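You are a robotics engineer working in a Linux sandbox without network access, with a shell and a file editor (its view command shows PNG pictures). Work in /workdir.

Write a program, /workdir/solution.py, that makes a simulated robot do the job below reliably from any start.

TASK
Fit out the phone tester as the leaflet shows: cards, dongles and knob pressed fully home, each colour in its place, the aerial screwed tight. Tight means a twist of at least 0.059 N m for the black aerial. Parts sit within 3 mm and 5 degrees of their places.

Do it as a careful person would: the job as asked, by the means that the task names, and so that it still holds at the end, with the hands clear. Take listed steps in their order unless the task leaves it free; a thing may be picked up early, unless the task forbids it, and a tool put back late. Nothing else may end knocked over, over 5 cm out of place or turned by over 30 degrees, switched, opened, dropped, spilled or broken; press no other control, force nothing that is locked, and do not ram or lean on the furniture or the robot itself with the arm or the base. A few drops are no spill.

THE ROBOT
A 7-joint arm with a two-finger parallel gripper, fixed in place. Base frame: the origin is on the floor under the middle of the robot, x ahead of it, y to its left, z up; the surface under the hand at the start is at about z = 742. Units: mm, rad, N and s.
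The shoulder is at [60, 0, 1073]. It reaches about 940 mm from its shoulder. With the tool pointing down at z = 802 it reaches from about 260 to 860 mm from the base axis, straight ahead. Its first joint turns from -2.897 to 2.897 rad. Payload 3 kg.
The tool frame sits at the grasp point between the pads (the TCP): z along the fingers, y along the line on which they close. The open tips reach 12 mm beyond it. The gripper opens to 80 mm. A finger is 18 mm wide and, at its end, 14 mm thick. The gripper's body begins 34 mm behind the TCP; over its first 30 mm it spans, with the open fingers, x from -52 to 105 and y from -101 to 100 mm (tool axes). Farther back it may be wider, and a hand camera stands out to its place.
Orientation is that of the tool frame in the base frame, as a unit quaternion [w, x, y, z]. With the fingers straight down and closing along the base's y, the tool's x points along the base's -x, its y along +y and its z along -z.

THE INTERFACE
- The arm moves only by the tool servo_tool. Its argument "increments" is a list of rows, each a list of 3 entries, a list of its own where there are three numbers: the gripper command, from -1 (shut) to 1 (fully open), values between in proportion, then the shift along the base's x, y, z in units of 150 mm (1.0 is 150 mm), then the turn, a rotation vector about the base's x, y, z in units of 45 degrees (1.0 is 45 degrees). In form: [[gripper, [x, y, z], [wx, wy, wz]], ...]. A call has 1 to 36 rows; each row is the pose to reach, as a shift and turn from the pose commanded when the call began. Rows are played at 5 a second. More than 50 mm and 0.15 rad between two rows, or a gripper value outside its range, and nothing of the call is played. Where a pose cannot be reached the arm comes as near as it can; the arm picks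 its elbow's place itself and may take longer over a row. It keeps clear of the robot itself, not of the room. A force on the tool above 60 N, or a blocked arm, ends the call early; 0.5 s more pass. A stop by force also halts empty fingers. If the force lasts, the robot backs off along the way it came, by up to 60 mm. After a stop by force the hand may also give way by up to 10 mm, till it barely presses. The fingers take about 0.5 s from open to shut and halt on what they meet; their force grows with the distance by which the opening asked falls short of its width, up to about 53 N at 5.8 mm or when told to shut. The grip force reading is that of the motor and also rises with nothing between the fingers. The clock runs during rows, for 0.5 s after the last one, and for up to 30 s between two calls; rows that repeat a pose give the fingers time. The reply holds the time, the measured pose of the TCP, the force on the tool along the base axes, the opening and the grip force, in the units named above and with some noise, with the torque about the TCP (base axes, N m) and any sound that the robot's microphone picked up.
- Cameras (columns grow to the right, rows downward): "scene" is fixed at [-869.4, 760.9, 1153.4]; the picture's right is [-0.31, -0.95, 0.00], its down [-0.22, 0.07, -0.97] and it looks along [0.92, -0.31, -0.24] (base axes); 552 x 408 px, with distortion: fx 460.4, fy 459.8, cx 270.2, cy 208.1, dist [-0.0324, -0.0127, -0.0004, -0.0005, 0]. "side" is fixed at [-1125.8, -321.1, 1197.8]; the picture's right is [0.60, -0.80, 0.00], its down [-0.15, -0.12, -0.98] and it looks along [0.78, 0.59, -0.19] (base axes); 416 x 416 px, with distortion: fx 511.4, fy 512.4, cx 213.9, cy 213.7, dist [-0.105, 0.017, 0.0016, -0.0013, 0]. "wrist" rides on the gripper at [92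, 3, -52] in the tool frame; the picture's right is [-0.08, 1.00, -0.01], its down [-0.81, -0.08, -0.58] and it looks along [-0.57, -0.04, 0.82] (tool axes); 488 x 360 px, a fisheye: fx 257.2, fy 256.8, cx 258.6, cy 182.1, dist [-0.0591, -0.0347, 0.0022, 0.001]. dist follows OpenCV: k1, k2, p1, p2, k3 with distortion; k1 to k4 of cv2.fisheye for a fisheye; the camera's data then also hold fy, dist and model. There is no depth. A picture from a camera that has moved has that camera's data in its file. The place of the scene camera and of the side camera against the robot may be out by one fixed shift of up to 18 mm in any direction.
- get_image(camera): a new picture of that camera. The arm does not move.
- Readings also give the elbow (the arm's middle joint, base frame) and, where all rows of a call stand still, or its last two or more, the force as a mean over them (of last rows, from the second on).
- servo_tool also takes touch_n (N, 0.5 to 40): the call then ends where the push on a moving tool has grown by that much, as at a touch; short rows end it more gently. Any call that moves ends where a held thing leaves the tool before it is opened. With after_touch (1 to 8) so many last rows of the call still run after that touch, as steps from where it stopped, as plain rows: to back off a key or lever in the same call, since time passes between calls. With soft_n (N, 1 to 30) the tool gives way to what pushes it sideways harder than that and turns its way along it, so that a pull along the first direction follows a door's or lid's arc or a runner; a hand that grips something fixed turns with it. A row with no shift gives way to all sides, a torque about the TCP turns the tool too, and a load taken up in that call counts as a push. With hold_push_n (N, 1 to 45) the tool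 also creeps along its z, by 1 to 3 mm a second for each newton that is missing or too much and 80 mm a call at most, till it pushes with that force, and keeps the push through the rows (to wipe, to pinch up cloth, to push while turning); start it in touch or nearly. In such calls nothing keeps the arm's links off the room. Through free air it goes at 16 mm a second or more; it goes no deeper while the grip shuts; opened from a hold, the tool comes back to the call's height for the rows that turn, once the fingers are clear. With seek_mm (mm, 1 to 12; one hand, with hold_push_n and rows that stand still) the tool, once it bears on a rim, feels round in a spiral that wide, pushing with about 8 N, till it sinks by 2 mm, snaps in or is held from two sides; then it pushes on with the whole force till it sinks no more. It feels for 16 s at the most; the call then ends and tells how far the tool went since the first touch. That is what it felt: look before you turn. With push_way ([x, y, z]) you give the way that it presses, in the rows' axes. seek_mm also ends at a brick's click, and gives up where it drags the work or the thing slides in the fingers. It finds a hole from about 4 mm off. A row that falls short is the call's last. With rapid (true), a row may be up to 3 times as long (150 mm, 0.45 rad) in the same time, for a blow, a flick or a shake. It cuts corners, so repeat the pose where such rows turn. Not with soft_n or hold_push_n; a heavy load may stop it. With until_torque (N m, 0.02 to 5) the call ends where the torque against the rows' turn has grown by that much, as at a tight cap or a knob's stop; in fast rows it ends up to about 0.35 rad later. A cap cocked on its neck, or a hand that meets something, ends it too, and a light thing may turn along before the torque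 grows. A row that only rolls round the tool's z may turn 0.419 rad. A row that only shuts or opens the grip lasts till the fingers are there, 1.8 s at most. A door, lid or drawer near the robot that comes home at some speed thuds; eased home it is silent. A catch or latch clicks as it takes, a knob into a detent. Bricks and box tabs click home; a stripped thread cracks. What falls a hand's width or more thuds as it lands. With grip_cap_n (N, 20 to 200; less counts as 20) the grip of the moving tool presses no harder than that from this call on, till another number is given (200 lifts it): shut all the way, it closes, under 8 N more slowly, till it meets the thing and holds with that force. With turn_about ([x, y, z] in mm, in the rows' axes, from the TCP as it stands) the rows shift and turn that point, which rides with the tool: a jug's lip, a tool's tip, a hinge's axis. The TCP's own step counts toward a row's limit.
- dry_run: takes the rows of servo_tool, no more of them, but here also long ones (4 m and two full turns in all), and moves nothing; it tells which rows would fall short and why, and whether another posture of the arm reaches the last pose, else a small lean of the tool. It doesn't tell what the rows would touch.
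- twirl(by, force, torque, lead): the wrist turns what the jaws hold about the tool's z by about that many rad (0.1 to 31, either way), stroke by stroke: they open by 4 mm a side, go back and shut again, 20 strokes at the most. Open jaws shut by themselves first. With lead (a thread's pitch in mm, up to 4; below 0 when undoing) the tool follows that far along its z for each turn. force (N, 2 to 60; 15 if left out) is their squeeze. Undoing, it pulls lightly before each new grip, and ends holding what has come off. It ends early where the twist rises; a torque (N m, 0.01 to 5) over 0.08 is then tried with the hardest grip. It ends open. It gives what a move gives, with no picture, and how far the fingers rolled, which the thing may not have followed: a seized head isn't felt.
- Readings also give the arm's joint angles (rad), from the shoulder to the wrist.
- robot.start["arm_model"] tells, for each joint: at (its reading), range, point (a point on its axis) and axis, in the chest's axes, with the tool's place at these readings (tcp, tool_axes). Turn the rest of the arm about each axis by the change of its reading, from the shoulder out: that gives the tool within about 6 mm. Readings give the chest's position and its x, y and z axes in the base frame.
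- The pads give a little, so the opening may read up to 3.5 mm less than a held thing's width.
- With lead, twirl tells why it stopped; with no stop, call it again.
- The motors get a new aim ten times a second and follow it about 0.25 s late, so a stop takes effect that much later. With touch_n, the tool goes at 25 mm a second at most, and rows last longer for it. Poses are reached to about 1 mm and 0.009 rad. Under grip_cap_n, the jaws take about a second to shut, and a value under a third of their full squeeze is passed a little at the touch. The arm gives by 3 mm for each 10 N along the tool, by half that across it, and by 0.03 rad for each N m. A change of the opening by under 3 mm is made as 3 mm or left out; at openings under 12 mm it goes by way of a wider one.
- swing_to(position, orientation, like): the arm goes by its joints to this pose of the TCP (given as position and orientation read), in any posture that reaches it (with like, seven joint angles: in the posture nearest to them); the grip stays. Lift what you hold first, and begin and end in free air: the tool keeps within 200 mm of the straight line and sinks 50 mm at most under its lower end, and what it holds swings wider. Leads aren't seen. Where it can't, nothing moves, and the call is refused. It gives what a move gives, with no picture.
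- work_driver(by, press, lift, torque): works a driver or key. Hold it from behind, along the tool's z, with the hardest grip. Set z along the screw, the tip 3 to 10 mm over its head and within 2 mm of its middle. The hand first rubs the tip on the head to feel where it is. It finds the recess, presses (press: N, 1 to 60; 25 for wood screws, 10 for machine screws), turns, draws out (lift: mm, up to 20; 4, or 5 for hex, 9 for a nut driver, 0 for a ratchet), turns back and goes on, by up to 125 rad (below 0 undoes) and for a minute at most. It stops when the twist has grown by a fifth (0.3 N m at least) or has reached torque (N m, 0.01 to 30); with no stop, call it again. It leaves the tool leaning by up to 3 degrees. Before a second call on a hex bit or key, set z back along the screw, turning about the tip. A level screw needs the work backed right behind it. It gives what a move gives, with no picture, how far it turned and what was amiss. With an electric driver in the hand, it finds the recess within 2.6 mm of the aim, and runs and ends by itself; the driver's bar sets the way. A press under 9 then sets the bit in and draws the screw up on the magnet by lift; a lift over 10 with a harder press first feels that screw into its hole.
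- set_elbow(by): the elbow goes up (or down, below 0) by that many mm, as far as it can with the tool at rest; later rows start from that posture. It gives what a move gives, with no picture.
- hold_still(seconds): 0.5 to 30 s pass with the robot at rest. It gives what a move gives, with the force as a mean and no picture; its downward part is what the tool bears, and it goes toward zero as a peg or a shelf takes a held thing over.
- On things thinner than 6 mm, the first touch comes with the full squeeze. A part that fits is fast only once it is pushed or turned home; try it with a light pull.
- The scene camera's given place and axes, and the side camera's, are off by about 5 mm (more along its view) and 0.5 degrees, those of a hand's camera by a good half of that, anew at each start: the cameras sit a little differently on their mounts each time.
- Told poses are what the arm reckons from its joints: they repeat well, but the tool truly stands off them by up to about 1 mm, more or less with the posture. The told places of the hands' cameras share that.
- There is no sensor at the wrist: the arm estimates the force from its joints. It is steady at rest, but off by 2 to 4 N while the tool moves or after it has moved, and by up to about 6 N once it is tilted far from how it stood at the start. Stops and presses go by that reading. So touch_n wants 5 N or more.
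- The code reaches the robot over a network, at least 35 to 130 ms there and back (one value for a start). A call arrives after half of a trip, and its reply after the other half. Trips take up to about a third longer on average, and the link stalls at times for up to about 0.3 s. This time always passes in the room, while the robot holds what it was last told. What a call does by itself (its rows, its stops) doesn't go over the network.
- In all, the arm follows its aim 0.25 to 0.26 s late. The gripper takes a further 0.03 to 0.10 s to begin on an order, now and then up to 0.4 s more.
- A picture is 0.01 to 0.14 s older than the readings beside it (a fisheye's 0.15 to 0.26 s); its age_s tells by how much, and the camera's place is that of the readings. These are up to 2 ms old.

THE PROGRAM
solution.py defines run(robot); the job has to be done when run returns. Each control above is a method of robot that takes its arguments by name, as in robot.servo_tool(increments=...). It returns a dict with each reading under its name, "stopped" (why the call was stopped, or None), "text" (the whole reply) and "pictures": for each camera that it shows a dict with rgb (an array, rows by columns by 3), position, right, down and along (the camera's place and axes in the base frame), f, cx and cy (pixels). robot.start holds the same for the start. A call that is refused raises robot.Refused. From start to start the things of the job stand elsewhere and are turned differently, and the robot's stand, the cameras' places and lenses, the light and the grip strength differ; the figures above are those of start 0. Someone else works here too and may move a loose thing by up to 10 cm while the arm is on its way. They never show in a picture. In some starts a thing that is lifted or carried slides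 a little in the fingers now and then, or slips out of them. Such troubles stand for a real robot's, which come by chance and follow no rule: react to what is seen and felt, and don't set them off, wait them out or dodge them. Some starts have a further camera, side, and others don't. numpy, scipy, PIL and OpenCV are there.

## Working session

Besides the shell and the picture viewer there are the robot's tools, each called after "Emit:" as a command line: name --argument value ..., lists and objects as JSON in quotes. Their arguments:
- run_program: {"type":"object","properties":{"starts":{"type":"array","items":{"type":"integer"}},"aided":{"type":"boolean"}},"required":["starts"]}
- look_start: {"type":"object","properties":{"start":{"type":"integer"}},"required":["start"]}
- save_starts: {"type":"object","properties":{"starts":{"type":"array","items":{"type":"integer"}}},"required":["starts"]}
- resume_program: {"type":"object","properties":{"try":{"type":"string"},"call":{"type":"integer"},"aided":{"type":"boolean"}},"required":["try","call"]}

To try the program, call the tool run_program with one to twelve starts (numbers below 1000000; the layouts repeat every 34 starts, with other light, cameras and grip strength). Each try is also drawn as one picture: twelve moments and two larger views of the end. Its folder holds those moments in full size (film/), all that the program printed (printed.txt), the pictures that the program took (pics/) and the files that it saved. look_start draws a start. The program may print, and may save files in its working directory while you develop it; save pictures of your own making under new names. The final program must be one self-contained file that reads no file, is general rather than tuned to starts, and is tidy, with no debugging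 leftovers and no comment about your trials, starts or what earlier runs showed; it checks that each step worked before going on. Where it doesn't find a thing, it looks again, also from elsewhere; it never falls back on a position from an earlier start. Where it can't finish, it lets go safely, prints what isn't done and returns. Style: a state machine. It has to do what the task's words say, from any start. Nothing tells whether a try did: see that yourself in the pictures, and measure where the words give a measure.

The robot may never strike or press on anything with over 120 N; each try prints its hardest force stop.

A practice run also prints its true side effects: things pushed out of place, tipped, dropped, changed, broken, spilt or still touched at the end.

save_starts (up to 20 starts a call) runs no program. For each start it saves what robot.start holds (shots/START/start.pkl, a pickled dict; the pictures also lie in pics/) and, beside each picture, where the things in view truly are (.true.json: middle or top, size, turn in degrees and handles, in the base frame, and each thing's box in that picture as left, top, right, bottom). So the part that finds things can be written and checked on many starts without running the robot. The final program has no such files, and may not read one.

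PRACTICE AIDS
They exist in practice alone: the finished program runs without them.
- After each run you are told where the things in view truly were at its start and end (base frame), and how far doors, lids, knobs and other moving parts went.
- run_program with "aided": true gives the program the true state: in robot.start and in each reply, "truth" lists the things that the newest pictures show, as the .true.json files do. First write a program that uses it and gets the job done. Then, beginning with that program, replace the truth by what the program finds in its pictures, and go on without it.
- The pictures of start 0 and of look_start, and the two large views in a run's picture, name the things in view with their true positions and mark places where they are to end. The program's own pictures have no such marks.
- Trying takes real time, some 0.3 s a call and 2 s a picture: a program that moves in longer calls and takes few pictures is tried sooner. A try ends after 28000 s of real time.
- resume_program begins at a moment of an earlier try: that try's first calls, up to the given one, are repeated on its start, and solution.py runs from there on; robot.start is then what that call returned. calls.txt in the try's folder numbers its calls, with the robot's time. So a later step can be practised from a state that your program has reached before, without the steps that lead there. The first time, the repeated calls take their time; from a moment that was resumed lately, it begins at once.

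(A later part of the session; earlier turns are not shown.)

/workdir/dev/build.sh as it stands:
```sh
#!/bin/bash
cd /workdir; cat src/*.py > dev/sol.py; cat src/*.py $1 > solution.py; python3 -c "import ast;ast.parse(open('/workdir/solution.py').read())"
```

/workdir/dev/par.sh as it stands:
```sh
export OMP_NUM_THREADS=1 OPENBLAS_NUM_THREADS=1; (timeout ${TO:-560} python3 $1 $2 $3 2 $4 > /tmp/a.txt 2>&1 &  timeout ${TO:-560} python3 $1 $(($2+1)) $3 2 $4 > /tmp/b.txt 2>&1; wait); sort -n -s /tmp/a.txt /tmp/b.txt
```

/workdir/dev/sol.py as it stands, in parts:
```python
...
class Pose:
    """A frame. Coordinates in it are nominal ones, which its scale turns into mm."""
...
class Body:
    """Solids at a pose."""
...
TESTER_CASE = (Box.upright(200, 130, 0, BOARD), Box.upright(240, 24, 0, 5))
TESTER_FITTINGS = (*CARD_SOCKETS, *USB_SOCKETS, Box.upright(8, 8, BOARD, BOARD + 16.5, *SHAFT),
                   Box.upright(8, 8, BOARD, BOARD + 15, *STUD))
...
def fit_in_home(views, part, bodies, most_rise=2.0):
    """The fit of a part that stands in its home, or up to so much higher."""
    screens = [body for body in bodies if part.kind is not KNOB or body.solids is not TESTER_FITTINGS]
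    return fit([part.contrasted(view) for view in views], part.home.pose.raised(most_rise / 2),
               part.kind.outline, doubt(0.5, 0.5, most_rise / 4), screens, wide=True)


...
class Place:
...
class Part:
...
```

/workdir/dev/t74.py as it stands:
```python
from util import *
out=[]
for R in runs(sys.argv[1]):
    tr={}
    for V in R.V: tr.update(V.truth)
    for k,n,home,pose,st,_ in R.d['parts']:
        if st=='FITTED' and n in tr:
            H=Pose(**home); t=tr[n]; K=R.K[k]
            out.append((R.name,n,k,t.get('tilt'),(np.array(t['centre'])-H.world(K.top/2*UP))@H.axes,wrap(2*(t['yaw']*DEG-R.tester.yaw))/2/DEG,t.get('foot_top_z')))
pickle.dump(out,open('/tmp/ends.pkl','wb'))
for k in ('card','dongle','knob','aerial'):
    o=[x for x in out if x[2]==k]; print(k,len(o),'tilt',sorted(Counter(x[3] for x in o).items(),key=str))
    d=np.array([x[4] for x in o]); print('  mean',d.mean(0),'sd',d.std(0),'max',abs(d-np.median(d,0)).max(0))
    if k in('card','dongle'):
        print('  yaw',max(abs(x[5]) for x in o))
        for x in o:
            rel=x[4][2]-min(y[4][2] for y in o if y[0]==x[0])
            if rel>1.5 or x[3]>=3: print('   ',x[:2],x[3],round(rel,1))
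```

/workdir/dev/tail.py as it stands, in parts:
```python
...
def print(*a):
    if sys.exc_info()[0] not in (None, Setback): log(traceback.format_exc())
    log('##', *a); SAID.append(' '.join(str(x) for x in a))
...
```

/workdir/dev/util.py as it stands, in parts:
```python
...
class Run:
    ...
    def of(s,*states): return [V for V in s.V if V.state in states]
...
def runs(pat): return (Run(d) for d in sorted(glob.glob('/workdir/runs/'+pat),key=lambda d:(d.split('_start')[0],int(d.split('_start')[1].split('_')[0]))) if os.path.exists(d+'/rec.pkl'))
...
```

```bash
cd /workdir; dev/build.sh; cp solution.py dev/solution_051.py; grep -h "swing pos" runs/051_start{238,34,1332}/log.txt | cut -c1-170; grep "^##\|found\|slid" runs/051*/log.txt | cut -c1-200; grep -B8 -A3 "60 N" runs/051_start238/log.txt | cut -c1-230; cat dev/util.py; cd dev; python3 t74.py '051*'
```

```text
1 LOCATE  swing position,orientation,like t 2.0 [-406.4  -15.1 1204.7]  F [-0.6 -0.3  0. ] w 79.9 q7 1.49/2.00 el 182  
2 LOCATE  swing position,orientation,like t 5.0 [-365.5 -171.6 1753.1]  F [-3.7 -1.4 -1.2] w 79.9 q7 -0.02/0.54 el 36  
3 LOCATE  swing position,orientation,like t 7.8 [ 123.6  227.9 1858.4]  F [ 0.3 -2.3  2.6] w 79.9 q7 -0.00/-0.06 el -1  
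4 LOCATE  swing position,orientation,like t 10.2 [ 167.2  386.  1440.4]  F [-0.3 -0.9  1.8] w 79.9 q7 -0.02/-0.00 el 7  
5 LOCATE  swing position,orientation,like t 11.8 [ 197.2  492.9 1066.1]  F [1.  0.  0.2] w 79.9 q7 -0.01/-0.00 el 2  
1 LOCATE  swing position,orientation,like t 2.7 [-406.5  -12.9 1203.9]  F [ 0.5 -0.7 -1.7] w 80.1 q7 1.49/2.00 el 183  
2 LOCATE  swing position,orientation,like t 5.8 [-366.3 -168.7 1752.8]  F [ 0.6  0.9 -2.2] w 80.1 q7 -0.02/0.53 el 37  
3 LOCATE  swing position,orientation,like t 8.4 [ 123.6  229.1 1858.4]  F [ 0.7  0.4 -2.9] w 80.1 q7 0.00/-0.03 el -1  
4 LOCATE  swing position,orientation,like t 11.6 [ 166.9  386.7 1440.1]  F [ 2.5  0.7 -1.4] w 80.1 q7 -0.02/0.00 el 6  
5 LOCATE  swing position,orientation,like t 13.2 [ 197.3  494.3 1065.9]  F [-0.1 -2.4  0. ] w 80.1 q7 -0.01/0.00 el 3  
1 LOCATE  swing position,orientation,like t 2.5 [-406.6  -12.8 1204.3]  F [-0.1 -0.1  1.1] w 80.1 q7 1.48/2.00 el 184  
2 LOCATE  swing position,orientation,like t 6.3 [-366.1 -170.6 1753.1]  F [-4.5  0.4 -0.9] w 80.1 q7 -0.02/0.55 el 33  
3 LOCATE  swing position,orientation,like t 9.0 [ 123.5  227.3 1857.8]  F [-0.7 -1.9  0.8] w 80.1 q7 -0.00/-0.05 el -2  
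4 LOCATE  swing position,orientation,like t 11.4 [ 167.5  386.4 1439.7]  F [ 0.5  0.4 -1.6] w 80.1 q7 -0.02/-0.00 el 5  
5 LOCATE  swing position,orientation,like t 13.0 [ 196.8  493.  1066. ]  F [-2.3 -0.6  2.2] w 80.1 q7 -0.01/-0.00 el 1  
runs/051_start1026/log.txt:## CARRY orange dongle: it slipped out of the fingers
runs/051_start1026/log.txt:#> found orange dongle [176.4   2.6  30.7] tilt 1 true (array([ 0.1, -0.5, -0.7]), 0) [1.59]
runs/051_start1026/log.txt:## The tester is fitted out.
runs/051_start1128/log.txt:## The tester is fitted out.
runs/051_start1310/log.txt:## INSERT yellow dongle: the hand met something
runs/051_start1310/log.txt:#> slid yellow dongle [13.4  0.3  2.3] [-0.  12.7 -0. ]
runs/051_start1310/log.txt:## INSERT yellow dongle: the hand met something
runs/051_start1310/log.txt:## The tester is fitted out.
runs/051_start1332/log.txt:#> found knob [ 55.4 -29.5  36.6] tilt 91 true (array([ 0.5,  0.3, -1.4]), 90) [1.46]
runs/051_start1332/log.txt:#> found knob [ -40.3 -117.3    9.5] tilt 93 true (array([ 1.1, -1.2, -2. ]), 85) [1.01]
runs/051_start1332/log.txt:## The tester is fitted out.
runs/051_start238/log.txt:#> slid green card [0.4 0.1 5.6] [-0. -0. -0.]
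runs/051_start238/log.txt:## The tester is fitted out.
runs/051_start34/log.txt:## The tester is fitted out.
189 INSERT orange dongle servo touch_n t 324.0 [-39.4 -34.3  83.8] foot[-0.5  0.6  7.4] F [-2.3 -0.6  0.7] w 17.4 q7 -2.04/-1.99 el -58 stopped in row 11: the force on the tool changed by as much as was asked 
190 INSERT orange dongle servo touch_n t 325.1 [-39.3 -34.5  83.5] foot[-0.4  0.5  7.1] F [-3.2  0.6  3.6] w 17.4 q7 -2.05/-1.99 el -59  
191 INSERT orange dongle servo touch_n t 326.3 [-39.3 -34.3  83.3] foot[-0.4  0.6  6.9] F [-3.4 -2.9  8.4] w 17.4 q7 -2.04/-1.99 el -59  
192 INSERT orange dongle servo touch_n t 327.5 [-39.3 -34.2  83.3] foot[-0.5  0.6  6.9] F [-3.9 -4.8 12.7] w 17.4 q7 -2.04/-1.99 el -59  
193 INSERT orange dongle servo touch_n t 328.7 [-39.4 -34.6  80.7] foot[-0.7  0.3  4.3] F [-3.8 -2.9  9. ] w 17.4 q7 -2.04/-1.99 el -59  
194 INSERT orange dongle servo touch_n t 329.9 [-39.5 -34.6  80.6] foot[-0.6  0.4  4.2] F [-3.1 -3.5 13.1] w 17.4 q7 -2.04/-1.99 el -59  
195 INSERT orange dongle servo touch_n t 331.1 [-39.2 -34.6  79.9] foot[-0.3  0.4  3.5] F [-3.9 -1.8 16.2] w 17.4 q7 -2.05/-1.99 el -60  
196 INSERT orange dongle servo touch_n t 332.2 [-39.1 -34.7  79.4] foot[-0.3  0.4  3. ] F [-4.2 -2.6 18.8] w 17.4 q7 -2.05/-1.99 el -60  
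197 INSERT orange dongle servo touch_n t 333.3 [-39.3 -35.   75.6] foot[-0.5  0.2 -0.8] F [-0.9 -1.3 22.2] w 17.4 q7 -2.05/-1.99 el -60 stopped in row 3: the force on the tool passed its limit at 60 N (the readings are from after 
198 INSERT orange dongle servo  t 334.4 [-39.3 -35.   75.5]  F [-1.1 -0.3 -1.2] w 30.4 q7 -2.05/-1.99 el -60  {'stops so far': '1, the hardest at 60 N'}
199 INSERT orange dongle servo  t 336.0 [-38.9 -35.3 110.6]  F [-2.6 -0.2  0.5] w 30.4 q7 -2.04/-1.99 el -60  {'stops so far': '1, the hardest at 60 N'}
#> plan white dongle pitch 0 w 9  home cpu 7
200 PICK white dongle servo  t 344.6 [-38.9 -35.3 110.5]  F [-2.7 -0.1  0.5] w 39.3 q7 -2.04/-1.99 el -60  {'stops so far': '1, the hardest at 60 N'}
202 PICK white dongle servo  t 347.5 [179.7 -43.1  85. ]  F [-0.7 -1.3 -0.7] w 39.3 q7 -2.10/-2.18 el -22  {'stops so far': '1, the hardest at 60 N'}
203 PICK white dongle get_i
204 PICK white dongle servo  t 348.9 [179.7 -43.1  85.1]  F [-1.2 -1.7 -1.1] w 21.4 q7 -2.10/-2.18 el -22  {'stops so far': '1, the hardest at 60 N'}
205 PICK white dongle servo touch_n t 351.2 [180.3 -43.7  51.3]  F [-0.8 -0.7  0.2] w 21.4 q7 -2.09/-2.18 el -21  {'stops so far': '1, the hardest at 60 N'}
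206 PICK white dongle servo  t 352.4 [180.8 -42.8  50.3]  F [-1.8 -1.  -0. ] w 21.4 q7 -2.10/-2.18 el -21  {'stops so far': '1, the hardest at 60 N'}
207 PICK white dongle servo  t 353.6 [180.2 -43.5  50.4]  F [-0.4 -1.2  0.3] w 21.4 q7 -2.10/-2.19 el -22  {'stops so far': '1, the hardest at 60 N'}
208 PICK white dongle servo  t 354.8 [180.2 -43.6  50.3]  F [-0.4 -1.3  0.2] w 9.2 q7 -2.10/-2.19 el -22  {'stops so far': '1, the hardest at 60 N'}
209 PICK white dongle servo  t 356.6 [179.6 -43.   86. ] foot[184.   -8.6  14.5] F [-1.3 -1.2  0.1] w 9.2 q7 -2.10/-2.18 el -19  {'stops so far': '1, the hardest at 60 N'}
211 CARRY white dongle servo  t 360.5 [ -3.5 -34.8 101. ] foot[ 0.5 -0.2 29.5] F [-0.8 -0.9 -0.6] w 9.2 q7 -0.41/-0.38 el 7  {'stops so far': '1, the hardest at 60 N'}
212 CARRY white dongle get_i
213 INSERT white dongle servo touch_n t 362.2 [ -3.9 -34.8  89. ] foot[ 0.1 -0.2 17.5] F [-0.6 -0.1 -0.2] w 9.2 q7 -0.41/-0.38 el 6  {'stops so far': '1, the hardest at 60 N'}
214 INSERT white dongle servo touch_n t 364.7 [ -4.1 -34.1  79.2] foot[-0.   0.5  7.7] F [-1.6 -1.2  1.4] w 9.2 q7 -0.41/-0.38 el 6 stopped in row 10: the force on the tool changed by as much as was asked {'stops so far': '1, the 
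215 INSERT white dongle servo touch_n t 365.9 [ -4.5 -34.6  78.4] foot[-0.2  0.   6.9] F [-0.9 -1.   2.4] w 9.2 q7 -0.41/-0.38 el 6  {'stops so far': '1, the hardest at 60 N'}
216 INSERT white dongle servo  t 367.1 [ -4.4 -34.7  78.4] foot[-0.3 -0.1  6.9] F [-1.1 -0.8  0.5] w 9.2 q7 -0.41/-0.38 el 6  {'stops so far': '1, the hardest at 60 N'}
217 INSERT white dongle servo touch_n t 368.3 [ -4.6 -35.   77.9] foot[-0.4 -0.3  6.4] F [ 0.1 -0.6  2.2] w 9.2 q7 -0.41/-0.38 el 6  {'stops so far': '1, the hardest at 60 N'}
218 INSERT white dongle servo touch_n t 369.4 [ -4.4 -35.1  77.6] foot[-0.3 -0.5  6.1] F [-1.2 -2.5  5.2] w 9.2 q7 -0.41/-0.38 el 6  {'stops so far': '1, the hardest at 60 N'}
219 INSERT white dongle servo touch_n t 370.6 [ -4.2 -35.4  75.7] foot[ 0.1 -0.7  4.2] F [ 0.7 -1.   6. ] w 9.2 q7 -0.41/-0.38 el 6  {'stops so far': '1, the hardest at 60 N'}
220 INSERT white dongle servo touch_n t 371.8 [ -4.  -35.2  75.3] foot[ 0.2 -0.6  3.8] F [-1.1 -3.3  9.3] w 9.2 q7 -0.41/-0.38 el 6  {'stops so far': '1, the hardest at 60 N'}
221 INSERT white dongle servo touch_n t 373.0 [ -4.4 -35.1  74.2] foot[-0.2 -0.4  2.7] F [-1.3 -2.2 11. ] w 9.2 q7 -0.41/-0.38 el 6  {'stops so far': '1, the hardest at 60 N'}
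222 INSERT white dongle servo touch_n t 374.2 [ -4.5 -35.3  70.7] foot[-0.2 -0.6 -0.8] F [-1.  -2.3 11.4] w 9.2 q7 -0.41/-0.38 el 6  {'heard': 'snap', 'stops so far': '1, the hardest at 60 N'}
223 INSERT white dongle servo touch_n t 375.4 [ -4.4 -35.2  70.3] foot[-0.3 -0.4 -1.2] F [-1.3 -0.1 10.4] w 9.2 q7 -0.41/-0.39 el 5  {'stops so far': '1, the hardest at 60 N'}
224 INSERT white dongle servo touch_n t 376.5 [ -4.4 -35.   70.3] foot[-0.2 -0.4 -1.2] F [-1.5 -3.3 14.8] w 9.2 q7 -0.41/-0.38 el 6  {'stops so far': '1, the hardest at 60 N'}
225 INSERT white dongle servo touch_n t 377.7 [ -4.4 -35.   70.3] foot[-0.2 -0.3 -1.2] F [-1.1 -1.2 17.6] w 9.2 q7 -0.41/-0.38 el 5  {'stops so far': '1, the hardest at 60 N'}
226 INSERT white dongle servo  t 379.3 [ -4.5 -35.   70.3] foot[-0.3 -0.3 -1.2] F [1.1 2.8 0.5] w 9.2 q7 -0.41/-0.38 el 5  {'stops so far': '1, the hardest at 60 N'}
227 INSERT white dongle servo  t 380.3 [ -5.  -35.5  69.9]  F [ 0.1  0.1 -0.6] w 21.1 q7 -0.41/-0.38 el 5  {'stops so far': '1, the hardest at 60 N'}
228 INSERT white dongle servo  t 381.9 [ -4.6 -34.9 105.1]  F [-1.1 -0.1 -0.3] w 21.1 q7 -0.40/-0.38 el 5  {'stops so far': '1, the hardest at 60 N'}
#> plan purple dongle pitch 0 w 9  home cpu 8
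229 PICK purple dongle servo  t 390.6 [ -4.7 -34.9 105.1]  F [-1.2  0.  -0.2] w 39.2 q7 -0.40/-0.38 el 5  {'stops so far': '1, the hardest at 60 N'}
231 PICK purple dongle servo  t 394.5 [180.3 -90.6  85.5]  F [-1.1 -1.  -0.4] w 39.2 q7 -2.11/-2.22 el -29  {'stops so far': '1, the hardest at 60 N'}
232 PICK purple dongle get_i
233 PICK purple dongle servo  t 395.8 [180.3 -90.6  85.5]  F [-1.  -1.1 -0.3] w 21.1 q7 -2.11/-2.22 el -29  {'stops so far': '1, the hardest at 60 N'}
234 PICK purple dongle servo touch_n t 398.2 [179.8 -90.5  50.8]  F [-1.5 -0.2  0.8] w 21.1 q7 -2.10/-2.22 el -31  {'stops so far': '1, the hardest at 60 N'}
235 PICK purple dongle servo  t 399.4 [180.8 -90.6  50.4]  F [-0.7 -0.9 -0.1] w 21.1 q7 -2.11/-2.22 el -31  {'stops so far': '1, the hardest at 60 N'}
236 PICK purple dongle servo  t 400.6 [180.3 -90.3  50.7]  F [-0.7 -0.1 -0.3] w 21.1 q7 -2.10/-2.22 el -31  {'stops so far': '1, the hardest at 60 N'}
237 PICK purple dongle servo  t 401.8 [180.3 -90.3  50.6]  F [-0.6 -0.  -0.4] w 9.2 q7 -2.10/-2.22 el -31  {'stops so far': '1, the hardest at 60 N'}
238 PICK purple dongle servo  t 403.5 [180.4 -89.8  85.8] foot[147.5 -55.3  14. ] F [-0.8 -0.6 -0.2] w 9.2 q7 -2.11/-2.22 el -30  {'stops so far': '1, the hardest at 60 N'}
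240 CARRY purple dongle servo  t 407.4 [ 32.8 -35.5 101.3] foot[ 0.2 -0.6 29.5] F [-0.3 -0.5 -0.5] w 9.2 q7 -0.46/-0.44 el 7  {'stops so far': '1, the hardest at 60 N'}
241 CARRY purple dongle get_i
242 INSERT purple dongle servo touch_n t 409.1 [ 32.5 -35.3  89.4] foot[ 0.  -0.5 17.6] F [-0.7 -0.5  0. ] w 9.2 q7 -0.45/-0.43 el 8  {'stops so far': '1, the hardest at 60 N'}
243 INSERT purple dongle servo  t 410.3 [ 32.9 -34.6  88.7] foot[ 0.1  0.  16.9] F [-0.8 -0.3 -0.4] w 9.2 q7 -0.46/-0.43 el 7  {'stops so far': '1, the hardest at 60 N'}
244 INSERT purple dongle servo  t 411.5 [ 32.5 -34.4  89.8] foot[-0.2  0.2 18. ] F [-0.5 -1.1 -1.1] w 9.2 q7 -0.46/-0.44 el 7  {'stops so far': '1, the hardest at 60 N'}
245 INSERT purple dongle servo touch_n t 414.1 [ 32.8 -34.8  80. ] foot[0.  0.3 8.2] F [-1.2 -0.3 -0.6] w 9.2 q7 -0.47/-0.44 el 6 stopped in row 10: the force on the tool changed by as much as was asked {'stops so far': '1, the ha
246 INSERT purple dongle servo touch_n t 415.3 [ 32.8 -34.9  79.8] foot[0.  0.2 8. ] F [-2.  -1.9  2.5] w 9.2 q7 -0.47/-0.44 el 6  {'stops so far': '1, the hardest at 60 N'}
247 INSERT purple dongle servo touch_n t 416.4 [ 32.9 -35.   79.6] foot[0.1 0.1 7.8] F [-2.6 -3.5  6.3] w 9.2 q7 -0.47/-0.44 el 6  {'stops so far': '1, the hardest at 60 N'}
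248 INSERT purple dongle servo touch_n t 417.6 [ 33.  -35.   79.5] foot[0.1 0.1 7.7] F [-3.2 -4.8  9.7] w 9.2 q7 -0.47/-0.44 el 6  {'stops so far': '1, the hardest at 60 N'}
249 INSERT purple dongle servo touch_n t 418.8 [ 32.9 -35.9  78.1] foot[ 0.2 -0.7  6.3] F [-2.2 -4.  10.8] w 9.2 q7 -0.47/-0.44 el 6  {'stops so far': '1, the hardest at 60 N'}
250 INSERT purple dongle servo  t 420.2 [ 32.7 -35.7  76.6] foot[-0.  -0.6  4.8] F [-0.7 -0.1 -3.7] w 9.2 q7 -0.47/-0.44 el 6  {'stops so far': '1, the hardest at 60 N'}
251 INSERT purple dongle servo touch_n t 421.4 [ 32.8 -35.6  76.8] foot[-0.  -0.5  5. ] F [-1.7 -2.4  1. ] w 9.2 q7 -0.47/-0.44 el 6  {'stops so far': '1, the hardest at 60 N'}
252 INSERT purple dongle servo touch_n t 422.6 [ 32.8 -35.6  76.7] foot[-0.  -0.5  4.9] F [-2.  -3.1  5.3] w 9.2 q7 -0.47/-0.44 el 5  {'stops so far': '1, the hardest at 60 N'}
253 INSERT purple dongle servo touch_n t 423.7 [ 32.9 -35.6  76.5] foot[ 0.  -0.5  4.7] F [-3.1 -2.3  6.6] w 9.2 q7 -0.47/-0.44 el 5  {'stops so far': '1, the hardest at 60 N'}
254 INSERT purple dongle servo touch_n t 424.9 [ 32.6 -35.5  75.8] foot[-0.1 -0.2  4. ] F [-1.8 -2.8  9.6] w 9.2 q7 -0.46/-0.44 el 6  {'stops so far': '1, the hardest at 60 N'}
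255 INSERT purple dongle servo touch_n t 426.1 [ 32.7 -35.7  75.3] foot[ 0.1 -0.5  3.5] F [-2.3 -4.1 12.9] w 9.2 q7 -0.46/-0.44 el 5  {'stops so far': '1, the hardest at 60 N'}
256 INSERT purple dongle servo touch_n t 427.3 [ 32.8 -35.8  74.8] foot[ 0.1 -0.4  3. ] F [-3.2 -3.9 14.3] w 9.2 q7 -0.47/-0.44 el 5  {'stops so far': '1, the hardest at 60 N'}
257 INSERT purple dongle servo touch_n t 428.5 [ 32.5 -35.9  71.2] foot[-0.1 -0.5 -0.6] F [-1.4  0.2  8.8] w 9.2 q7 -0.46/-0.44 el 5  {'heard': 'snap', 'stops so far': '1, the hardest at 60 N'}
258 INSERT purple dongle servo touch_n t 429.6 [ 32.4 -35.8  71.1] foot[-0.1 -0.5 -0.7] F [-1.  -2.5 13.1] w 9.2 q7 -0.46/-0.44 el 5  {'stops so far': '1, the hardest at 60 N'}
259 INSERT purple dongle servo touch_n t 430.8 [ 32.5 -35.8  71.1] foot[-0.1 -0.5 -0.7] F [-2.6 -2.3 16.5] w 9.2 q7 -0.46/-0.44 el 5  {'stops so far': '1, the hardest at 60 N'}
260 INSERT purple dongle servo touch_n t 432.0 [ 32.5 -35.7  71.1] foot[-0.  -0.4 -0.7] F [-3.3 -3.8 20. ] w 9.2 q7 -0.46/-0.44 el 5  {'stops so far': '1, the hardest at 60 N'}
261 INSERT purple dongle servo  t 433.6 [ 32.6 -35.7  71.1] foot[-0.1 -0.3 -0.7] F [-1.8  2.7 -3.2] w 9.2 q7 -0.47/-0.44 el 5  {'stops so far': '1, the hardest at 60 N'}
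262 INSERT purple dongle servo  t 435.2 [ 32.6 -35.6  71.1]  F [-1.4 -0.4 -1.4] w 21.1 q7 -0.46/-0.44 el 4  {'stops so far': '1, the hardest at 60 N'}
263 INSERT purple dongle servo  t 436.8 [ 32.9 -36.3 107.1]  F [-0.4 -0.3 -0.7] w 21.1 q7 -0.46/-0.44 el 4  {'stops so far': '1, the hardest at 60 N'}
264 CHECK purple dongle servo  t 438.1 [ 32.9 -36.3 107.1]  F [-0.3 -0.5 -0.8] w 79.5 q7 -0.46/-0.44 el 4  {'stops so far': '1, the hardest at 60 N'}
266 CHECK purple dongle servo  t 442.0 [-49.3  10.3 204.7]  F [-0.9 -0.6 -0.5] w 79.5 q7 1.23/1.35 el 36  {'stops so far': '1, the hardest at 60 N'}
267 CHECK purple dongle get_i
269 CHECK purple dongle servo  t 446.0 [ -5.9 -50.9 204.7]  F [-1.   0.1  0.4] w 79.5 q7 -0.41/-0.39 el 6  {'stops so far': '1, the hardest at 60 N'}
270 CHECK purple dongle get_i
272 CHECK purple dongle servo  t 450.0 [ 50.4  -1.  204.4]  F [-0.8 -0.9 -0.6] w 79.5 q7 -2.02/-2.09 el -23  {'stops so far': '1, the hardest at 60 N'}
273 CHECK purple dongle get_i
#> plan knob pitch 0 w 22  home cpu 6
274 PICK knob servo  t 458.6 [ 50.5  -1.3 204.3]  F [-0.9 -0.6 -0.9] w 51.5 q7 -2.02/-2.10 el -23  {'stops so far': '1, the hardest at 60 N'}
276 PICK knob servo  t 462.1 [-198.9 -186.8   52.6]  F [-1.7 -0.7 -0.6] w 51.5 q7 -0.62/-0.65 el -5  {'stops so far': '1, the hardest at 60 N'}
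277 PICK knob get_i
278 PICK knob servo  t 463.4 [-198.7 -186.8   52.6]  F [-2.  -0.5 -0.4] w 33.5 q7 -0.62/-0.65 el -5  {'stops so far': '1, the hardest at 60 N'}
279 PICK knob servo touch_n t 465.8 [-198.4 -187.2   18.2]  F [-1.5 -0.4 -0.3] w 33.5 q7 -0.61/-0.66 el -7  {'stops so far': '1, the hardest at 60 N'}
280 PICK knob servo  t 467.0 [-198.2 -188.2   17.1]  F [-1.3 -0.7 -1.1] w 33.5 q7 -0.62/-0.66 el -9  {'stops so far': '1, the hardest at 60 N'}
281 PICK knob servo  t 468.1 [-198.6 -188.    18.3]  F [-0.9 -1.  -0.8] w 33.5 q7 -0.61/-0.66 el -6  {'stops so far': '1, the hardest at 60 N'}
282 PICK knob servo  t 469.3 [-198.6 -188.    18.3]  F [-0.8 -1.1 -0.9] w 21.3 q7 -0.61/-0.66 el -6  {'stops so far': '1, the hardest at 60 N'}
283 PICK knob servo  t 471.1 [-198.5 -188.2   52.8] foot[-274.2 -157.5    3.1] F [-1.1 -0.7 -0.8] w 21.3 q7 -0.61/-0.66 el -7  {'stops so far': '1, the hardest at 60 N'}
285 CARRY knob servo  t 474.9 [ 76.2 -30.3  81.5] foot[ 0.4  0.4 31.8] F [-1.  -0.2 -1.3] w 21.3 q7 -1.99/-2.06 el -21  {'stops so far': '1, the hardest at 60 N'}
286 CARRY knob get_i
287 INSERT knob servo touch_n t 476.6 [ 75.4 -30.9  69.9] foot[-0.5 -0.2 20.2] F [-1.1  0.1 -1.5] w 21.3 q7 -1.98/-2.06 el -21  {'stops so far': '1, the hardest at 60 N'}
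288 INSERT knob servo  t 477.8 [ 76.2 -30.1  70. ] foot[ 0.4  0.5 20.3] F [-0.8 -0.  -0.7] w 21.3 q7 -1.98/-2.06 el -20  {'stops so far': '1, the hardest at 60 N'}
289 INSERT knob servo  t 479.0 [ 75.1 -30.8  70. ] foot[-0.7 -0.2 20.3] F [-1.5 -0.3 -0.6] w 21.3 q7 -1.97/-2.05 el -20  {'stops so far': '1, the hardest at 60 N'}
290 INSERT knob servo touch_n t 482.9 [ 75.8 -30.4  50.5] foot[0.2 0.2 0.8] F [-0.9 -0.6 -0.1] w 21.3 q7 -1.97/-2.05 el -21 stopped in row 17: the force on the tool changed by as much as was asked {'stops so far': '1, the hardest 
291 INSERT knob servo touch_n t 484.1 [ 76.  -30.3  50.4] foot[0.4 0.4 0.7] F [-1.2 -1.5  2.9] w 21.3 q7 -1.97/-2.05 el -21  {'stops so far': '1, the hardest at 60 N'}
292 INSERT knob servo touch_n t 485.3 [ 76.  -30.3  50.3] foot[0.4 0.4 0.6] F [-2.5 -3.6  6.7] w 21.3 q7 -1.97/-2.05 el -20  {'stops so far': '1, the hardest at 60 N'}
293 INSERT knob servo touch_n t 486.4 [ 76.1 -30.4  50.3] foot[0.5 0.3 0.6] F [-3.9 -3.8  9.9] w 21.3 q7 -1.97/-2.05 el -21  {'stops so far': '1, the hardest at 60 N'}
294 INSERT knob servo touch_n t 487.6 [ 76.2 -30.4  50.2] foot[0.6 0.3 0.5] F [-2.4 -4.6 13. ] w 21.3 q7 -1.96/-2.05 el -21  {'stops so far': '1, the hardest at 60 N'}
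295 INSERT knob servo touch_n t 488.8 [ 76.2 -30.4  50.2] foot[0.6 0.3 0.5] F [-3.8 -4.6 16.1] w 21.3 q7 -1.97/-2.05 el -21  {'stops so far': '1, the hardest at 60 N'}
296 INSERT knob servo touch_n t 490.0 [ 76.2 -30.5  50.1] foot[0.6 0.3 0.4] F [-2.9 -3.7 18.8] w 21.3 q7 -1.96/-2.05 el -21  {'stops so far': '1, the hardest at 60 N'}
297 INSERT knob servo touch_n t 491.2 [ 76.  -30.7  48.9] foot[ 0.4  0.1 -0.8] F [-3.8 -3.9 20.1] w 21.3 q7 -1.96/-2.05 el -21  {'heard': 'snap', 'stops so far': '1, the hardest at 60 N'}
298 INSERT knob servo touch_n t 492.4 [ 76.  -30.8  48.9] foot[ 0.4  0.  -0.8] F [-2.4 -2.6 22.8] w 21.3 q7 -1.96/-2.05 el -22  {'stops so far': '1, the hardest at 60 N'}
299 INSERT knob servo touch_n t 493.6 [ 76.1 -30.7  48.9] foot[ 0.5  0.1 -0.8] F [-3.4 -4.7 26.5] w 21.3 q7 -1.96/-2.05 el -22  {'stops so far': '1, the hardest at 60 N'}
300 INSERT knob servo  t 495.3 [ 76.1 -30.6  48.9] foot[ 0.4  0.2 -0.8] F [-1.5 -1.3  1.4] w 21.3 q7 -1.96/-2.05 el -22  {'stops so far': '1, the hardest at 60 N'}
301 INSERT knob servo  t 496.5 [ 76.1 -30.8  48.1]  F [-1.2 -1.   0.1] w 34.3 q7 -1.97/-2.06 el -22  {'stops so far': '1, the hardest at 60 N'}
302 INSERT knob servo  t 498.1 [ 76.  -30.8  83.3]  F [-1.9 -1.   0.1] w 34.3 q7 -1.97/-2.06 el -23  {'stops so far': '1, the hardest at 60 N'}
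303 CHECK knob servo  t 499.3 [ 76.  -30.8  83.2]  F [-2.  -0.9  0. ] w 79.7 q7 -1.97/-2.06 el -23  {'stops so far': '1, the hardest at 60 N'}
305 CHECK knob servo  t 501.7 [ 50.8  -1.2 204.7]  F [-1.7 -1.3 -0.7] w 79.7 q7 -2.01/-2.09 el -24  {'stops so far': '1, the hardest at 60 N'}
306 CHECK knob get_i
308 CHECK knob servo  t 505.7 [ -5.1 -50.3 203.9]  F [-0.6 -1.  -0.8] w 79.7 q7 -0.41/-0.40 el 4  {'stops so far': '1, the hardest at 60 N'}
309 CHECK knob get_i
311 CHECK knob servo  t 509.7 [-50.2   9.6 204.5]  F [-1.2 -0.4 -0.2] w 79.7 q7 1.23/1.36 el 36  {'stops so far': '1, the hardest at 60 N'}
312 CHECK knob get_i
#> plan aerial pitch 0 w 9  home cpu 8
313 PICK aerial servo  t 520.1 [-50.2   9.5 204.5]  F [-1.3 -0.1  0.2] w 39.3 q7 1.23/1.36 el 37  {'stops so far': '1, the hardest at 60 N'}
315 PICK aerial servo  t 524.4 [  35.3 -140.1  110.2]  F [-1.5 -0.5 -0.6] w 39.3 q7 -0.72/-0.71 el 3  {'stops so far': '1, the hardest at 60 N'}
316 PICK aerial get_i
317 PICK aerial servo  t 525.7 [  35.3 -140.1  110.2]  F [-1.7 -0.2 -0.4] w 21.3 q7 -0.72/-0.71 el 3  {'stops so far': '1, the hardest at 60 N'}
318 PICK aerial servo touch_n t 528.3 [  34.9 -138.8   74. ]  F [-1.7  0.7 -1.5] w 21.3 q7 -0.72/-0.71 el 1  {'stops so far': '1, the hardest at 60 N'}
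319 PICK aerial servo  t 529.5 [  35.2 -140.1   75.4]  F [-0.7 -0.  -0.5] w 21.3 q7 -0.73/-0.72 el 1  {'stops so far': '1, the hardest at 60 N'}
320 PICK aerial servo  t 530.6 [  34.9 -138.9   73.7]  F [ 0.  -0.7 -1.3] w 21.3 q7 -0.72/-0.71 el 2  {'stops so far': '1, the hardest at 60 N'}
321 PICK aerial servo  t 531.8 [  34.9 -138.9   73.7]  F [ 0.1 -0.8 -1.5] w 8.3 q7 -0.72/-0.71 el 2  {'stops so far': '1, the hardest at 60 N'}
322 PICK aerial servo  t 533.6 [  35.2 -139.8  109.8] foot[ -40.1 -177.1    8.3] F [-0.9 -0.5 -1.4] w 8.3 q7 -0.72/-0.71 el 0  {'stops so far': '1, the hardest at 60 N'}
324 CARRY aerial servo  t 536.7 [ 74.8  36.3 130.5] foot[-0.2 -0.7 29. ] F [-0.5 -1.  -0.5] w 8.3 q7 -1.65/-1.71 el -12  {'stops so far': '1, the hardest at 60 N'}
325 CARRY aerial get_i
326 INSERT aerial servo touch_n t 538.4 [ 75.4  37.7 119.4] foot[ 0.4  0.7 17.9] F [-1.4 -1.  -1.1] w 8.3 q7 -1.64/-1.70 el -12  {'stops so far': '1, the hardest at 60 N'}
327 INSERT aerial servo  t 539.6 [ 74.5  37.  118.2] foot[-0.4 -0.1 16.7] F [-0.9 -0.4 -0.5] w 8.3 q7 -1.64/-1.70 el -12  {'stops so far': '1, the hardest at 60 N'}
328 INSERT aerial servo  t 540.8 [ 75.3  36.3 119.4] foot[ 0.3 -0.7 17.9] F [-1.6 -0.5 -0.8] w 8.3 q7 -1.64/-1.70 el -12  {'stops so far': '1, the hardest at 60 N'}
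329 INSERT aerial servo touch_n t 544.3 [ 74.3  37.3 104.8] foot[-0.7  0.3  3.3] F [-1.2 -0.8 -0.7] w 8.3 q7 -1.64/-1.70 el -12 stopped in row 14: the force on the tool changed by as much as was asked {'stops so far': '1, the hard
330 INSERT aerial servo  t 545.5 [ 74.3  37.3 104.8]  F [-1.  -0.9 -0.8] w 21.1 q7 -1.64/-1.70 el -12  {'stops so far': '1, the hardest at 60 N'}
331 INSERT aerial servo  t 547.0 [ 75.1  37.  139.4]  F [-1.5 -0.7 -0.9] w 21.1 q7 -1.65/-1.71 el -12  {'stops so far': '1, the hardest at 60 N'}
332 SCREW aerial servo  t 548.3 [ 75.   37.  139.4]  F [-1.5 -0.7 -0.9] w 38.2 q7 -1.65/-1.71 el -13  {'stops so far': '1, the hardest at 60 N'}
334 SCREW aerial servo  t 549.9 [ 75.1  36.9 137.5]  F [-1.  -0.8 -0.8] w 38.2 q7 -1.69/-1.75 el -12  {'stops so far': '1, the hardest at 60 N'}
335 SCREW aerial get_i
336 SCREW aerial servo  t 551.3 [ 75.1  36.9 137.5]  F [-1.  -0.9 -0.7] w 20.2 q7 -1.69/-1.75 el -12  {'stops so far': '1, the hardest at 60 N'}
337 SCREW aerial servo touch_n t 553.9 [ 75.6  37.  102.7]  F [-1.8 -0.7  0. ] w 20.2 q7 -1.69/-1.75 el -13  {'stops so far': '1, the hardest at 60 N'}
338 SCREW aerial twirl by,force,torque,lead t 594.4 [ 75.2  36.7 101.6]  F [-0.7 -1.  -0.3] w 15.3 q7 -1.07/-1.16 el -21  {'stops so far': '1, the hardest at 60 N', 'fingers rolled': 10.001, 'strokes': 5}
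339 SCREW aerial servo  t 596.4 [ 75.8  37.  102.9]  F [-1.2 -0.7 -0.9] w 20.2 q7 -1.63/-1.75 el -26  {'stops so far': '1, the hardest at 60 N'}
340 SCREW aerial servo  t 597.6 [ 75.7  36.7 101.8]  F [-2.  -0.6 -0.7] w 20.2 q7 -1.64/-1.76 el -24  {'stops so far': '1, the hardest at 60 N'}
341 SCREW aerial twirl by,force,torque,lead t 635.5 [ 75.3  37.1 101. ]  F [-2.2 -0.4 -1.1] w 15.3 q7 -1.06/-1.17 el -22  {'stops so far': '1, the hardest at 60 N', 'fingers rolled': 10.001, 'strokes': 5}
342 SCREW aerial servo  t 637.5 [ 74.8  37.2 102.8]  F [-1.4 -0.8 -0.8] w 20.2 q7 -1.62/-1.75 el -28  {'stops so far': '1, the hardest at 60 N'}
343 SCREW aerial servo  t 638.6 [ 75.6  36.1 102.8]  F [-0.8 -1.  -1.2] w 20.2 q7 -1.63/-1.76 el -28  {'stops so far': '1, the hardest at 60 N'}
344 SCREW aerial twirl by,force,torque,lead t 677.0 [ 75.4  36.5 102.2]  F [-1.  -1.3 -1.2] w 15.3 q7 -1.04/-1.16 el -26  {'stops so far': '1, the hardest at 60 N', 'fingers rolled': 10.001, 'strokes': 5}
345 SCREW aerial servo  t 679.0 [ 75.5  37.3 102.6]  F [-1.3 -1.1 -0.7] w 20.2 q7 -1.62/-1.76 el -30  {'stops so far': '1, the hardest at 60 N'}
346 SCREW aerial servo  t 680.2 [ 75.9  36.9 101.7]  F [-1.6 -1.6 -0.8] w 20.2 q7 -1.62/-1.76 el -29  {'stops so far': '1, the hardest at 60 N'}
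347 SCREW aerial twirl by,force,torque,lead t 692.2 [ 76.1  35.9 102.4]  F [-1.3 -0.3 -0.9] w 15.3 q7 -1.03/-1.15 el -25 the twist at the wrist rose to the torque asked for {'stops so far': '1, the hardest at 60 N', 'fingers rolle
348 SCREW aerial servo  t 693.2 [ 76.1  35.9 102.4]  F [-1.3 -0.3 -0.9] w 24.4 q7 -1.03/-1.15 el -25  {'stops so far': '1, the hardest at 60 N'}
349 SCREW aerial servo  t 695.0 [ 75.9  36.2 137.5]  F [-1.6 -0.5 -0.8] w 24.4 q7 -1.04/-1.15 el -25  {'stops so far': '1, the hardest at 60 N'}
350 CHECK aerial servo  t 696.2 [ 76.   36.2 137.4]  F [-1.3 -0.5 -0.6] w 79.2 q7 -1.04/-1.15 el -25  {'stops so far': '1, the hardest at 60 N'}
352 CHECK aerial servo  t 699.1 [ 50.9  -0.9 204.8]  F [-1.6 -1.3 -1.1] w 79.2 q7 -1.89/-2.09 el -60  {'stops so far': '1, the hardest at 60 N'}
353 CHECK aerial get_i
355 CHECK aerial servo  t 703.1 [ -5.4 -50.5 204. ]  F [-0.9 -0.9 -1.1] w 79.2 q7 -0.27/-0.40 el -39  {'stops so far': '1, the hardest at 60 N'}
356 CHECK aerial get_i
358 CHECK aerial servo  t 707.1 [-49.9   9.7 204.2]  F [-1.1 -0.2 -1.5] w 79.2 q7 1.39/1.36 el -9  {'stops so far': '1, the hardest at 60 N'}
359 CHECK aerial get_i
361 WITHDRAW aerial servo  t 711.9 [ -0.  -81.8 235.2]  F [-1.7 -0.8 -1.1] w 79.2 q7 0.07/0.00 el -24  {'stops so far': '1, the hardest at 60 N'}
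## The tester is fitted out.
cpu 103.01556243200001
from sol import *
import pickle,time,sys
from cam import save
def draw(V,items,centre=None,half=60,z=4):
    """items: (pose, outline) pairs; crop round centre (world)"""
    im=cv2.resize(V.rgb.astype(np.uint8),None,fx=z,fy=z,interpolation=cv2.INTER_CUBIC)
    for k,(pose,ol) in enumerate(items):
        e=ol(pose.local(V.eye)); px=V.project(pose.world(e.points))
        for p in px: cv2.circle(im,tuple(np.round((p+.5)*z-.5).astype(int).tolist()),0 if z<3 else 1,[(0,255,0),(255,0,255),(255,255,0)][k%3],-1)
    if centre is not None:
        c=np.round(V.project(centre)*z).astype(int); h=int(half*z); c=np.clip(c,0,[im.shape[1],im.shape[0]])
        im=np.pad(im,((h,h),(h,h),(0,0)))[c[1]:c[1]+2*h,c[0]:c[0]+2*h]
    return np.ascontiguousarray(im[::-1,::-1])
def label(im,t): cv2.putText(im,str(t),(3,14),0,0.5,(255,255,0),1); return im
def sheet(f,ims,cols):
    ims=list(ims)
    while len(ims)%cols: ims.append(ims[0]*0)
    save(f,np.vstack([np.hstack(ims[i:i+cols]) for i in range(0,len(ims),cols)]))
def old(s):
    d=pickle.load(open(f'/workdir/runs/006_start{s}/views.pkl','rb')); m=Mount()
    Vs=[View(v,tool_pose({'position':v['tcp'],'orientation':v['q']}),80,m) for v in d['views']]
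    T=spot_tester(Vs[0]); use=Vs[:2]+Vs[4:11]
    for k in range(2):
        tr=[t for V in use for t in fit([V],T,tester_outline,doubt(5,5,5,yaw=1) if k==0 else doubt(1,1,1),wide=k==0).traces]
        T=calibrate(tr,T,m)
    return Vs,T,{t['name']:t for t in d['truth']}
np.set_printoptions(precision=2,suppress=True,linewidth=170)
import glob,os
class Run:
    def __init__(s,d):
        s.name=os.path.basename(d.rstrip('/')); s.d=D=pickle.load(open(d+'/rec.pkl','rb')); st=D['start']
        s.mount=Mount(); s.mount.error=D['mount']; s.cam=told_camera(st['pictures']['wrist']).within(tool_pose(st))
        P=lambda v:v and Pose(**v)
        s.tester=P(D['tester']); s.leaflet=P(D['leaflet']); s.racks={k:P(v) for k,v in D['racks'].items()}
        s.K={k.name:k for k in (CARD,DONGLE,KNOB,AERIAL)}; s.V=[]; s.truth0={t['name']:t for t in st.get('truth',[])}
        for r in D['rec']:
            V=View(r['pic'],told_camera(r['pic']).holder(s.cam),r['width'],s.mount)
            V.n,V.state,V.part,V.held,V.pose,V.home,V.width=r['n'],r['state'],r['part'],P(r['held']),P(r['pose']),P(r['home']),r['width']
            V.truth={short(t['name']):t for t in r['truth'] or []}; V.kind=V.part and s.K[V.part.split()[-1]]; s.V.append(V)
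            V.paints,V.visit,V.parts=r.get('paints'),r.get('visit'),r.get('parts'); V.bodies=[Body(P(p),eval(n)) for p,n in r.get('bodies',[])]
        s.truth0={short(n):t for n,t in s.truth0.items()}
        for V in s.of('SURVEY','LOCATE','READ','INVENTORY'): s.truth0={**V.truth,**s.truth0}
    def of(s,*states): return [V for V in s.V if V.state in states]
def short(n): return n.replace(' test','').replace('silver ','').replace('black aerial','aerial')
def runs(pat): return (Run(d) for d in sorted(glob.glob('/workdir/runs/'+pat),key=lambda d:(d.split('_start')[0],int(d.split('_start')[1].split('_')[0]))) if os.path.exists(d+'/rec.pkl'))
from cam import grid
def orth(V,P,ra,rb,res,y=0,st=10):
    A,B=np.meshgrid(np.arange(ra[0],ra[1],res),np.arange(rb[1],rb[0],-res))
    im=cv2.remap(V.rgb,V.project(P.world(np.stack([A,A*0+y,B],-1))).astype(np.float32),None,cv2.INTER_CUBIC)
    return grid((255*(np.clip(im,0,255)/255)**.7).astype(np.uint8),ra,rb,res,st)
card 24 tilt [(0, 14), (1, 9), (2, 1)]
  mean [0.43 0.4  0.37] sd [0.45 0.68 0.5 ] max [1.16 1.44 0.81]
  yaw 0.4868512162082157
dongle 24 tilt [(0, 21), (1, 2), (3, 1)]
  mean [ 0.49  0.18 -0.05] sd [0.43 0.5  0.59] max [0.95 1.13 1.33]
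  yaw 0.5928837883598541
    ('051_start1310', 'yellow dongle') 3 0.0
knob 6 tilt [(0, 6)]
  mean [-0.15  0.5  -0.14] sd [0.54 0.38 0.33] max [1.13 0.78 0.6 ]
aerial 6 tilt [(0, 6)]
  mean [-0.15  0.38  0.79] sd [0.64 0.44 0.51] max [1.42 1.   0.95]
```

```bash
cd /workdir/dev; cat > t92.py <<'E'
from util import *
out={}
for R in runs(sys.argv[1]):
    P={p[1]:p for p in R.d['parts']}; groups={}
    for V in R.of('CHECK'): groups.setdefault(V.visit,[]).append(V)
    for Vs in groups.values():
        if len(Vs)<3: continue
        now=Vs[0].parts; fix=[Body(R.tester,TESTER_CASE),Body(R.tester,TESTER_FITTINGS)]
        for n,pose,st in now:
            if st!='FITTED' or n not in P: continue
            k=R.K[P[n][0]]; part=Part(k,n,P[n][5],Place(Pose(**P[n][2]),1,0),Pose(**pose))
            f=fit_in_home(Vs,part,fix+[Body(Pose(**b),R.K[a.split()[-1]].solids) for a,b,c in now if a!=n])
            out.setdefault(n,[]).append((round(f.support,2),R.name))
for n,v in out.items(): print(n,len(v),[float(a) for a,b in sorted(v)[:4]],np.median([a for a,b in v]))
E
python3 t92.py '0[45][14]*'; TO=400 bash par.sh sim.py 0 34 | cut -c1-170; cat state.py
```

```text
blue card 36 [0.63, 0.77, 0.77, 0.78] 0.83
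black card 36 [0.73, 0.74, 0.77, 0.78] 0.865
red card 36 [0.69, 0.74, 0.77, 0.78] 0.845
green card 36 [0.73, 0.75, 0.79, 0.81] 0.85
yellow dongle 29 [0.76, 0.76, 0.79, 0.81] 0.9
orange dongle 29 [0.85, 0.87, 0.88, 0.89] 0.94
white dongle 29 [0.77, 0.82, 0.86, 0.87] 0.96
purple dongle 29 [0.71, 0.77, 0.77, 0.77] 0.84
knob 22 [0.51, 0.65, 0.67, 0.67] 0.78
aerial 15 [0.67, 0.69, 0.71, 0.73] 0.74
0 d21:-15 d33:28E 70
1 d21:-20 d30:30E lean0.5 75
2 d21(gap 9.1 0.4 cl12) d13(gap 20.2 0.4 cl12) 37
3 d11(gap 9.1 0.4 cl12) d02(gap 19.6 0.4 cl12) d23(gap 19.6 0.4 cl12) 71
4 d11(gap 9.5 0.9 cl12) d22(gap 9.5 0.9 cl12) d33(gap 21.0 0.9 cl12) 37
5 62
6 d30:-28 61
7 d12(gap 20.4 0.4 cl12) d33:23E knob(gap 1.1 5.4 cl12) knob:-35 51
8 d30:-28 72
9 d32:-30 knob:-15 53
10 d31(gap 9.4 0.7 cl12) d22(gap 20.7 0.7 cl12) d03(gap 20.7 0.7 cl12) 38
11 d21(gap 9.3 0.7 cl12) d12(gap 9.3 0.7 cl12) d03(gap 20.7 0.7 cl12) 74
12 46

def restore(robot, S):
    """dev: a Job as it was at a recorded moment"""
    now = robot.start; robot.start = S['start']; job = Job(robot); job.arm.mount.error = S['mount']
    if 'position' in now: job.arm.reading = now; job.arm.asked_opening = now['width']
    sc = job.scene; T = sc.tester = Pose(**S['tester']); job.leaflet = Pose(**S['leaflet']); K = {k.name: k for k in STEPS}
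    sc.fixtures = [Body(sheet_of(job.leaflet), SHEET), Body(T, TESTER_CASE), Body(T, TESTER_FITTINGS)]
    for k in (CARD, DONGLE):
        rack = Pose(**S['racks'][k.name]); sc.fixtures.append(Body(rack, k.rack))
        sc.seats[k] = [Place(rack.child((0, y, k.rest)), 2, rack.scale * (k.rack[0].high[2] - k.rest)) for y in SEATS]
    for n, pose, st in S['now']:
        k = K[n.split()[-1]]; home, paints = S['info'][n]
        sc.parts.append(Part(k, n, paints, Place(Pose(**home), k.turns, T.scale * (k.mouth - k.home)), Pose(**pose), Status[st]))
    A = Pose(**S['aerial']); sc.fixtures.append(Body(A.child(-AERIAL.rest * UP), AERIAL_STAND)); sc.seats[AERIAL] = [Place(A, 24, 0)]
    job.part = next((p for p in sc.parts if p.name == S['part']), None); job.state = State.CHOOSE
    return job
```

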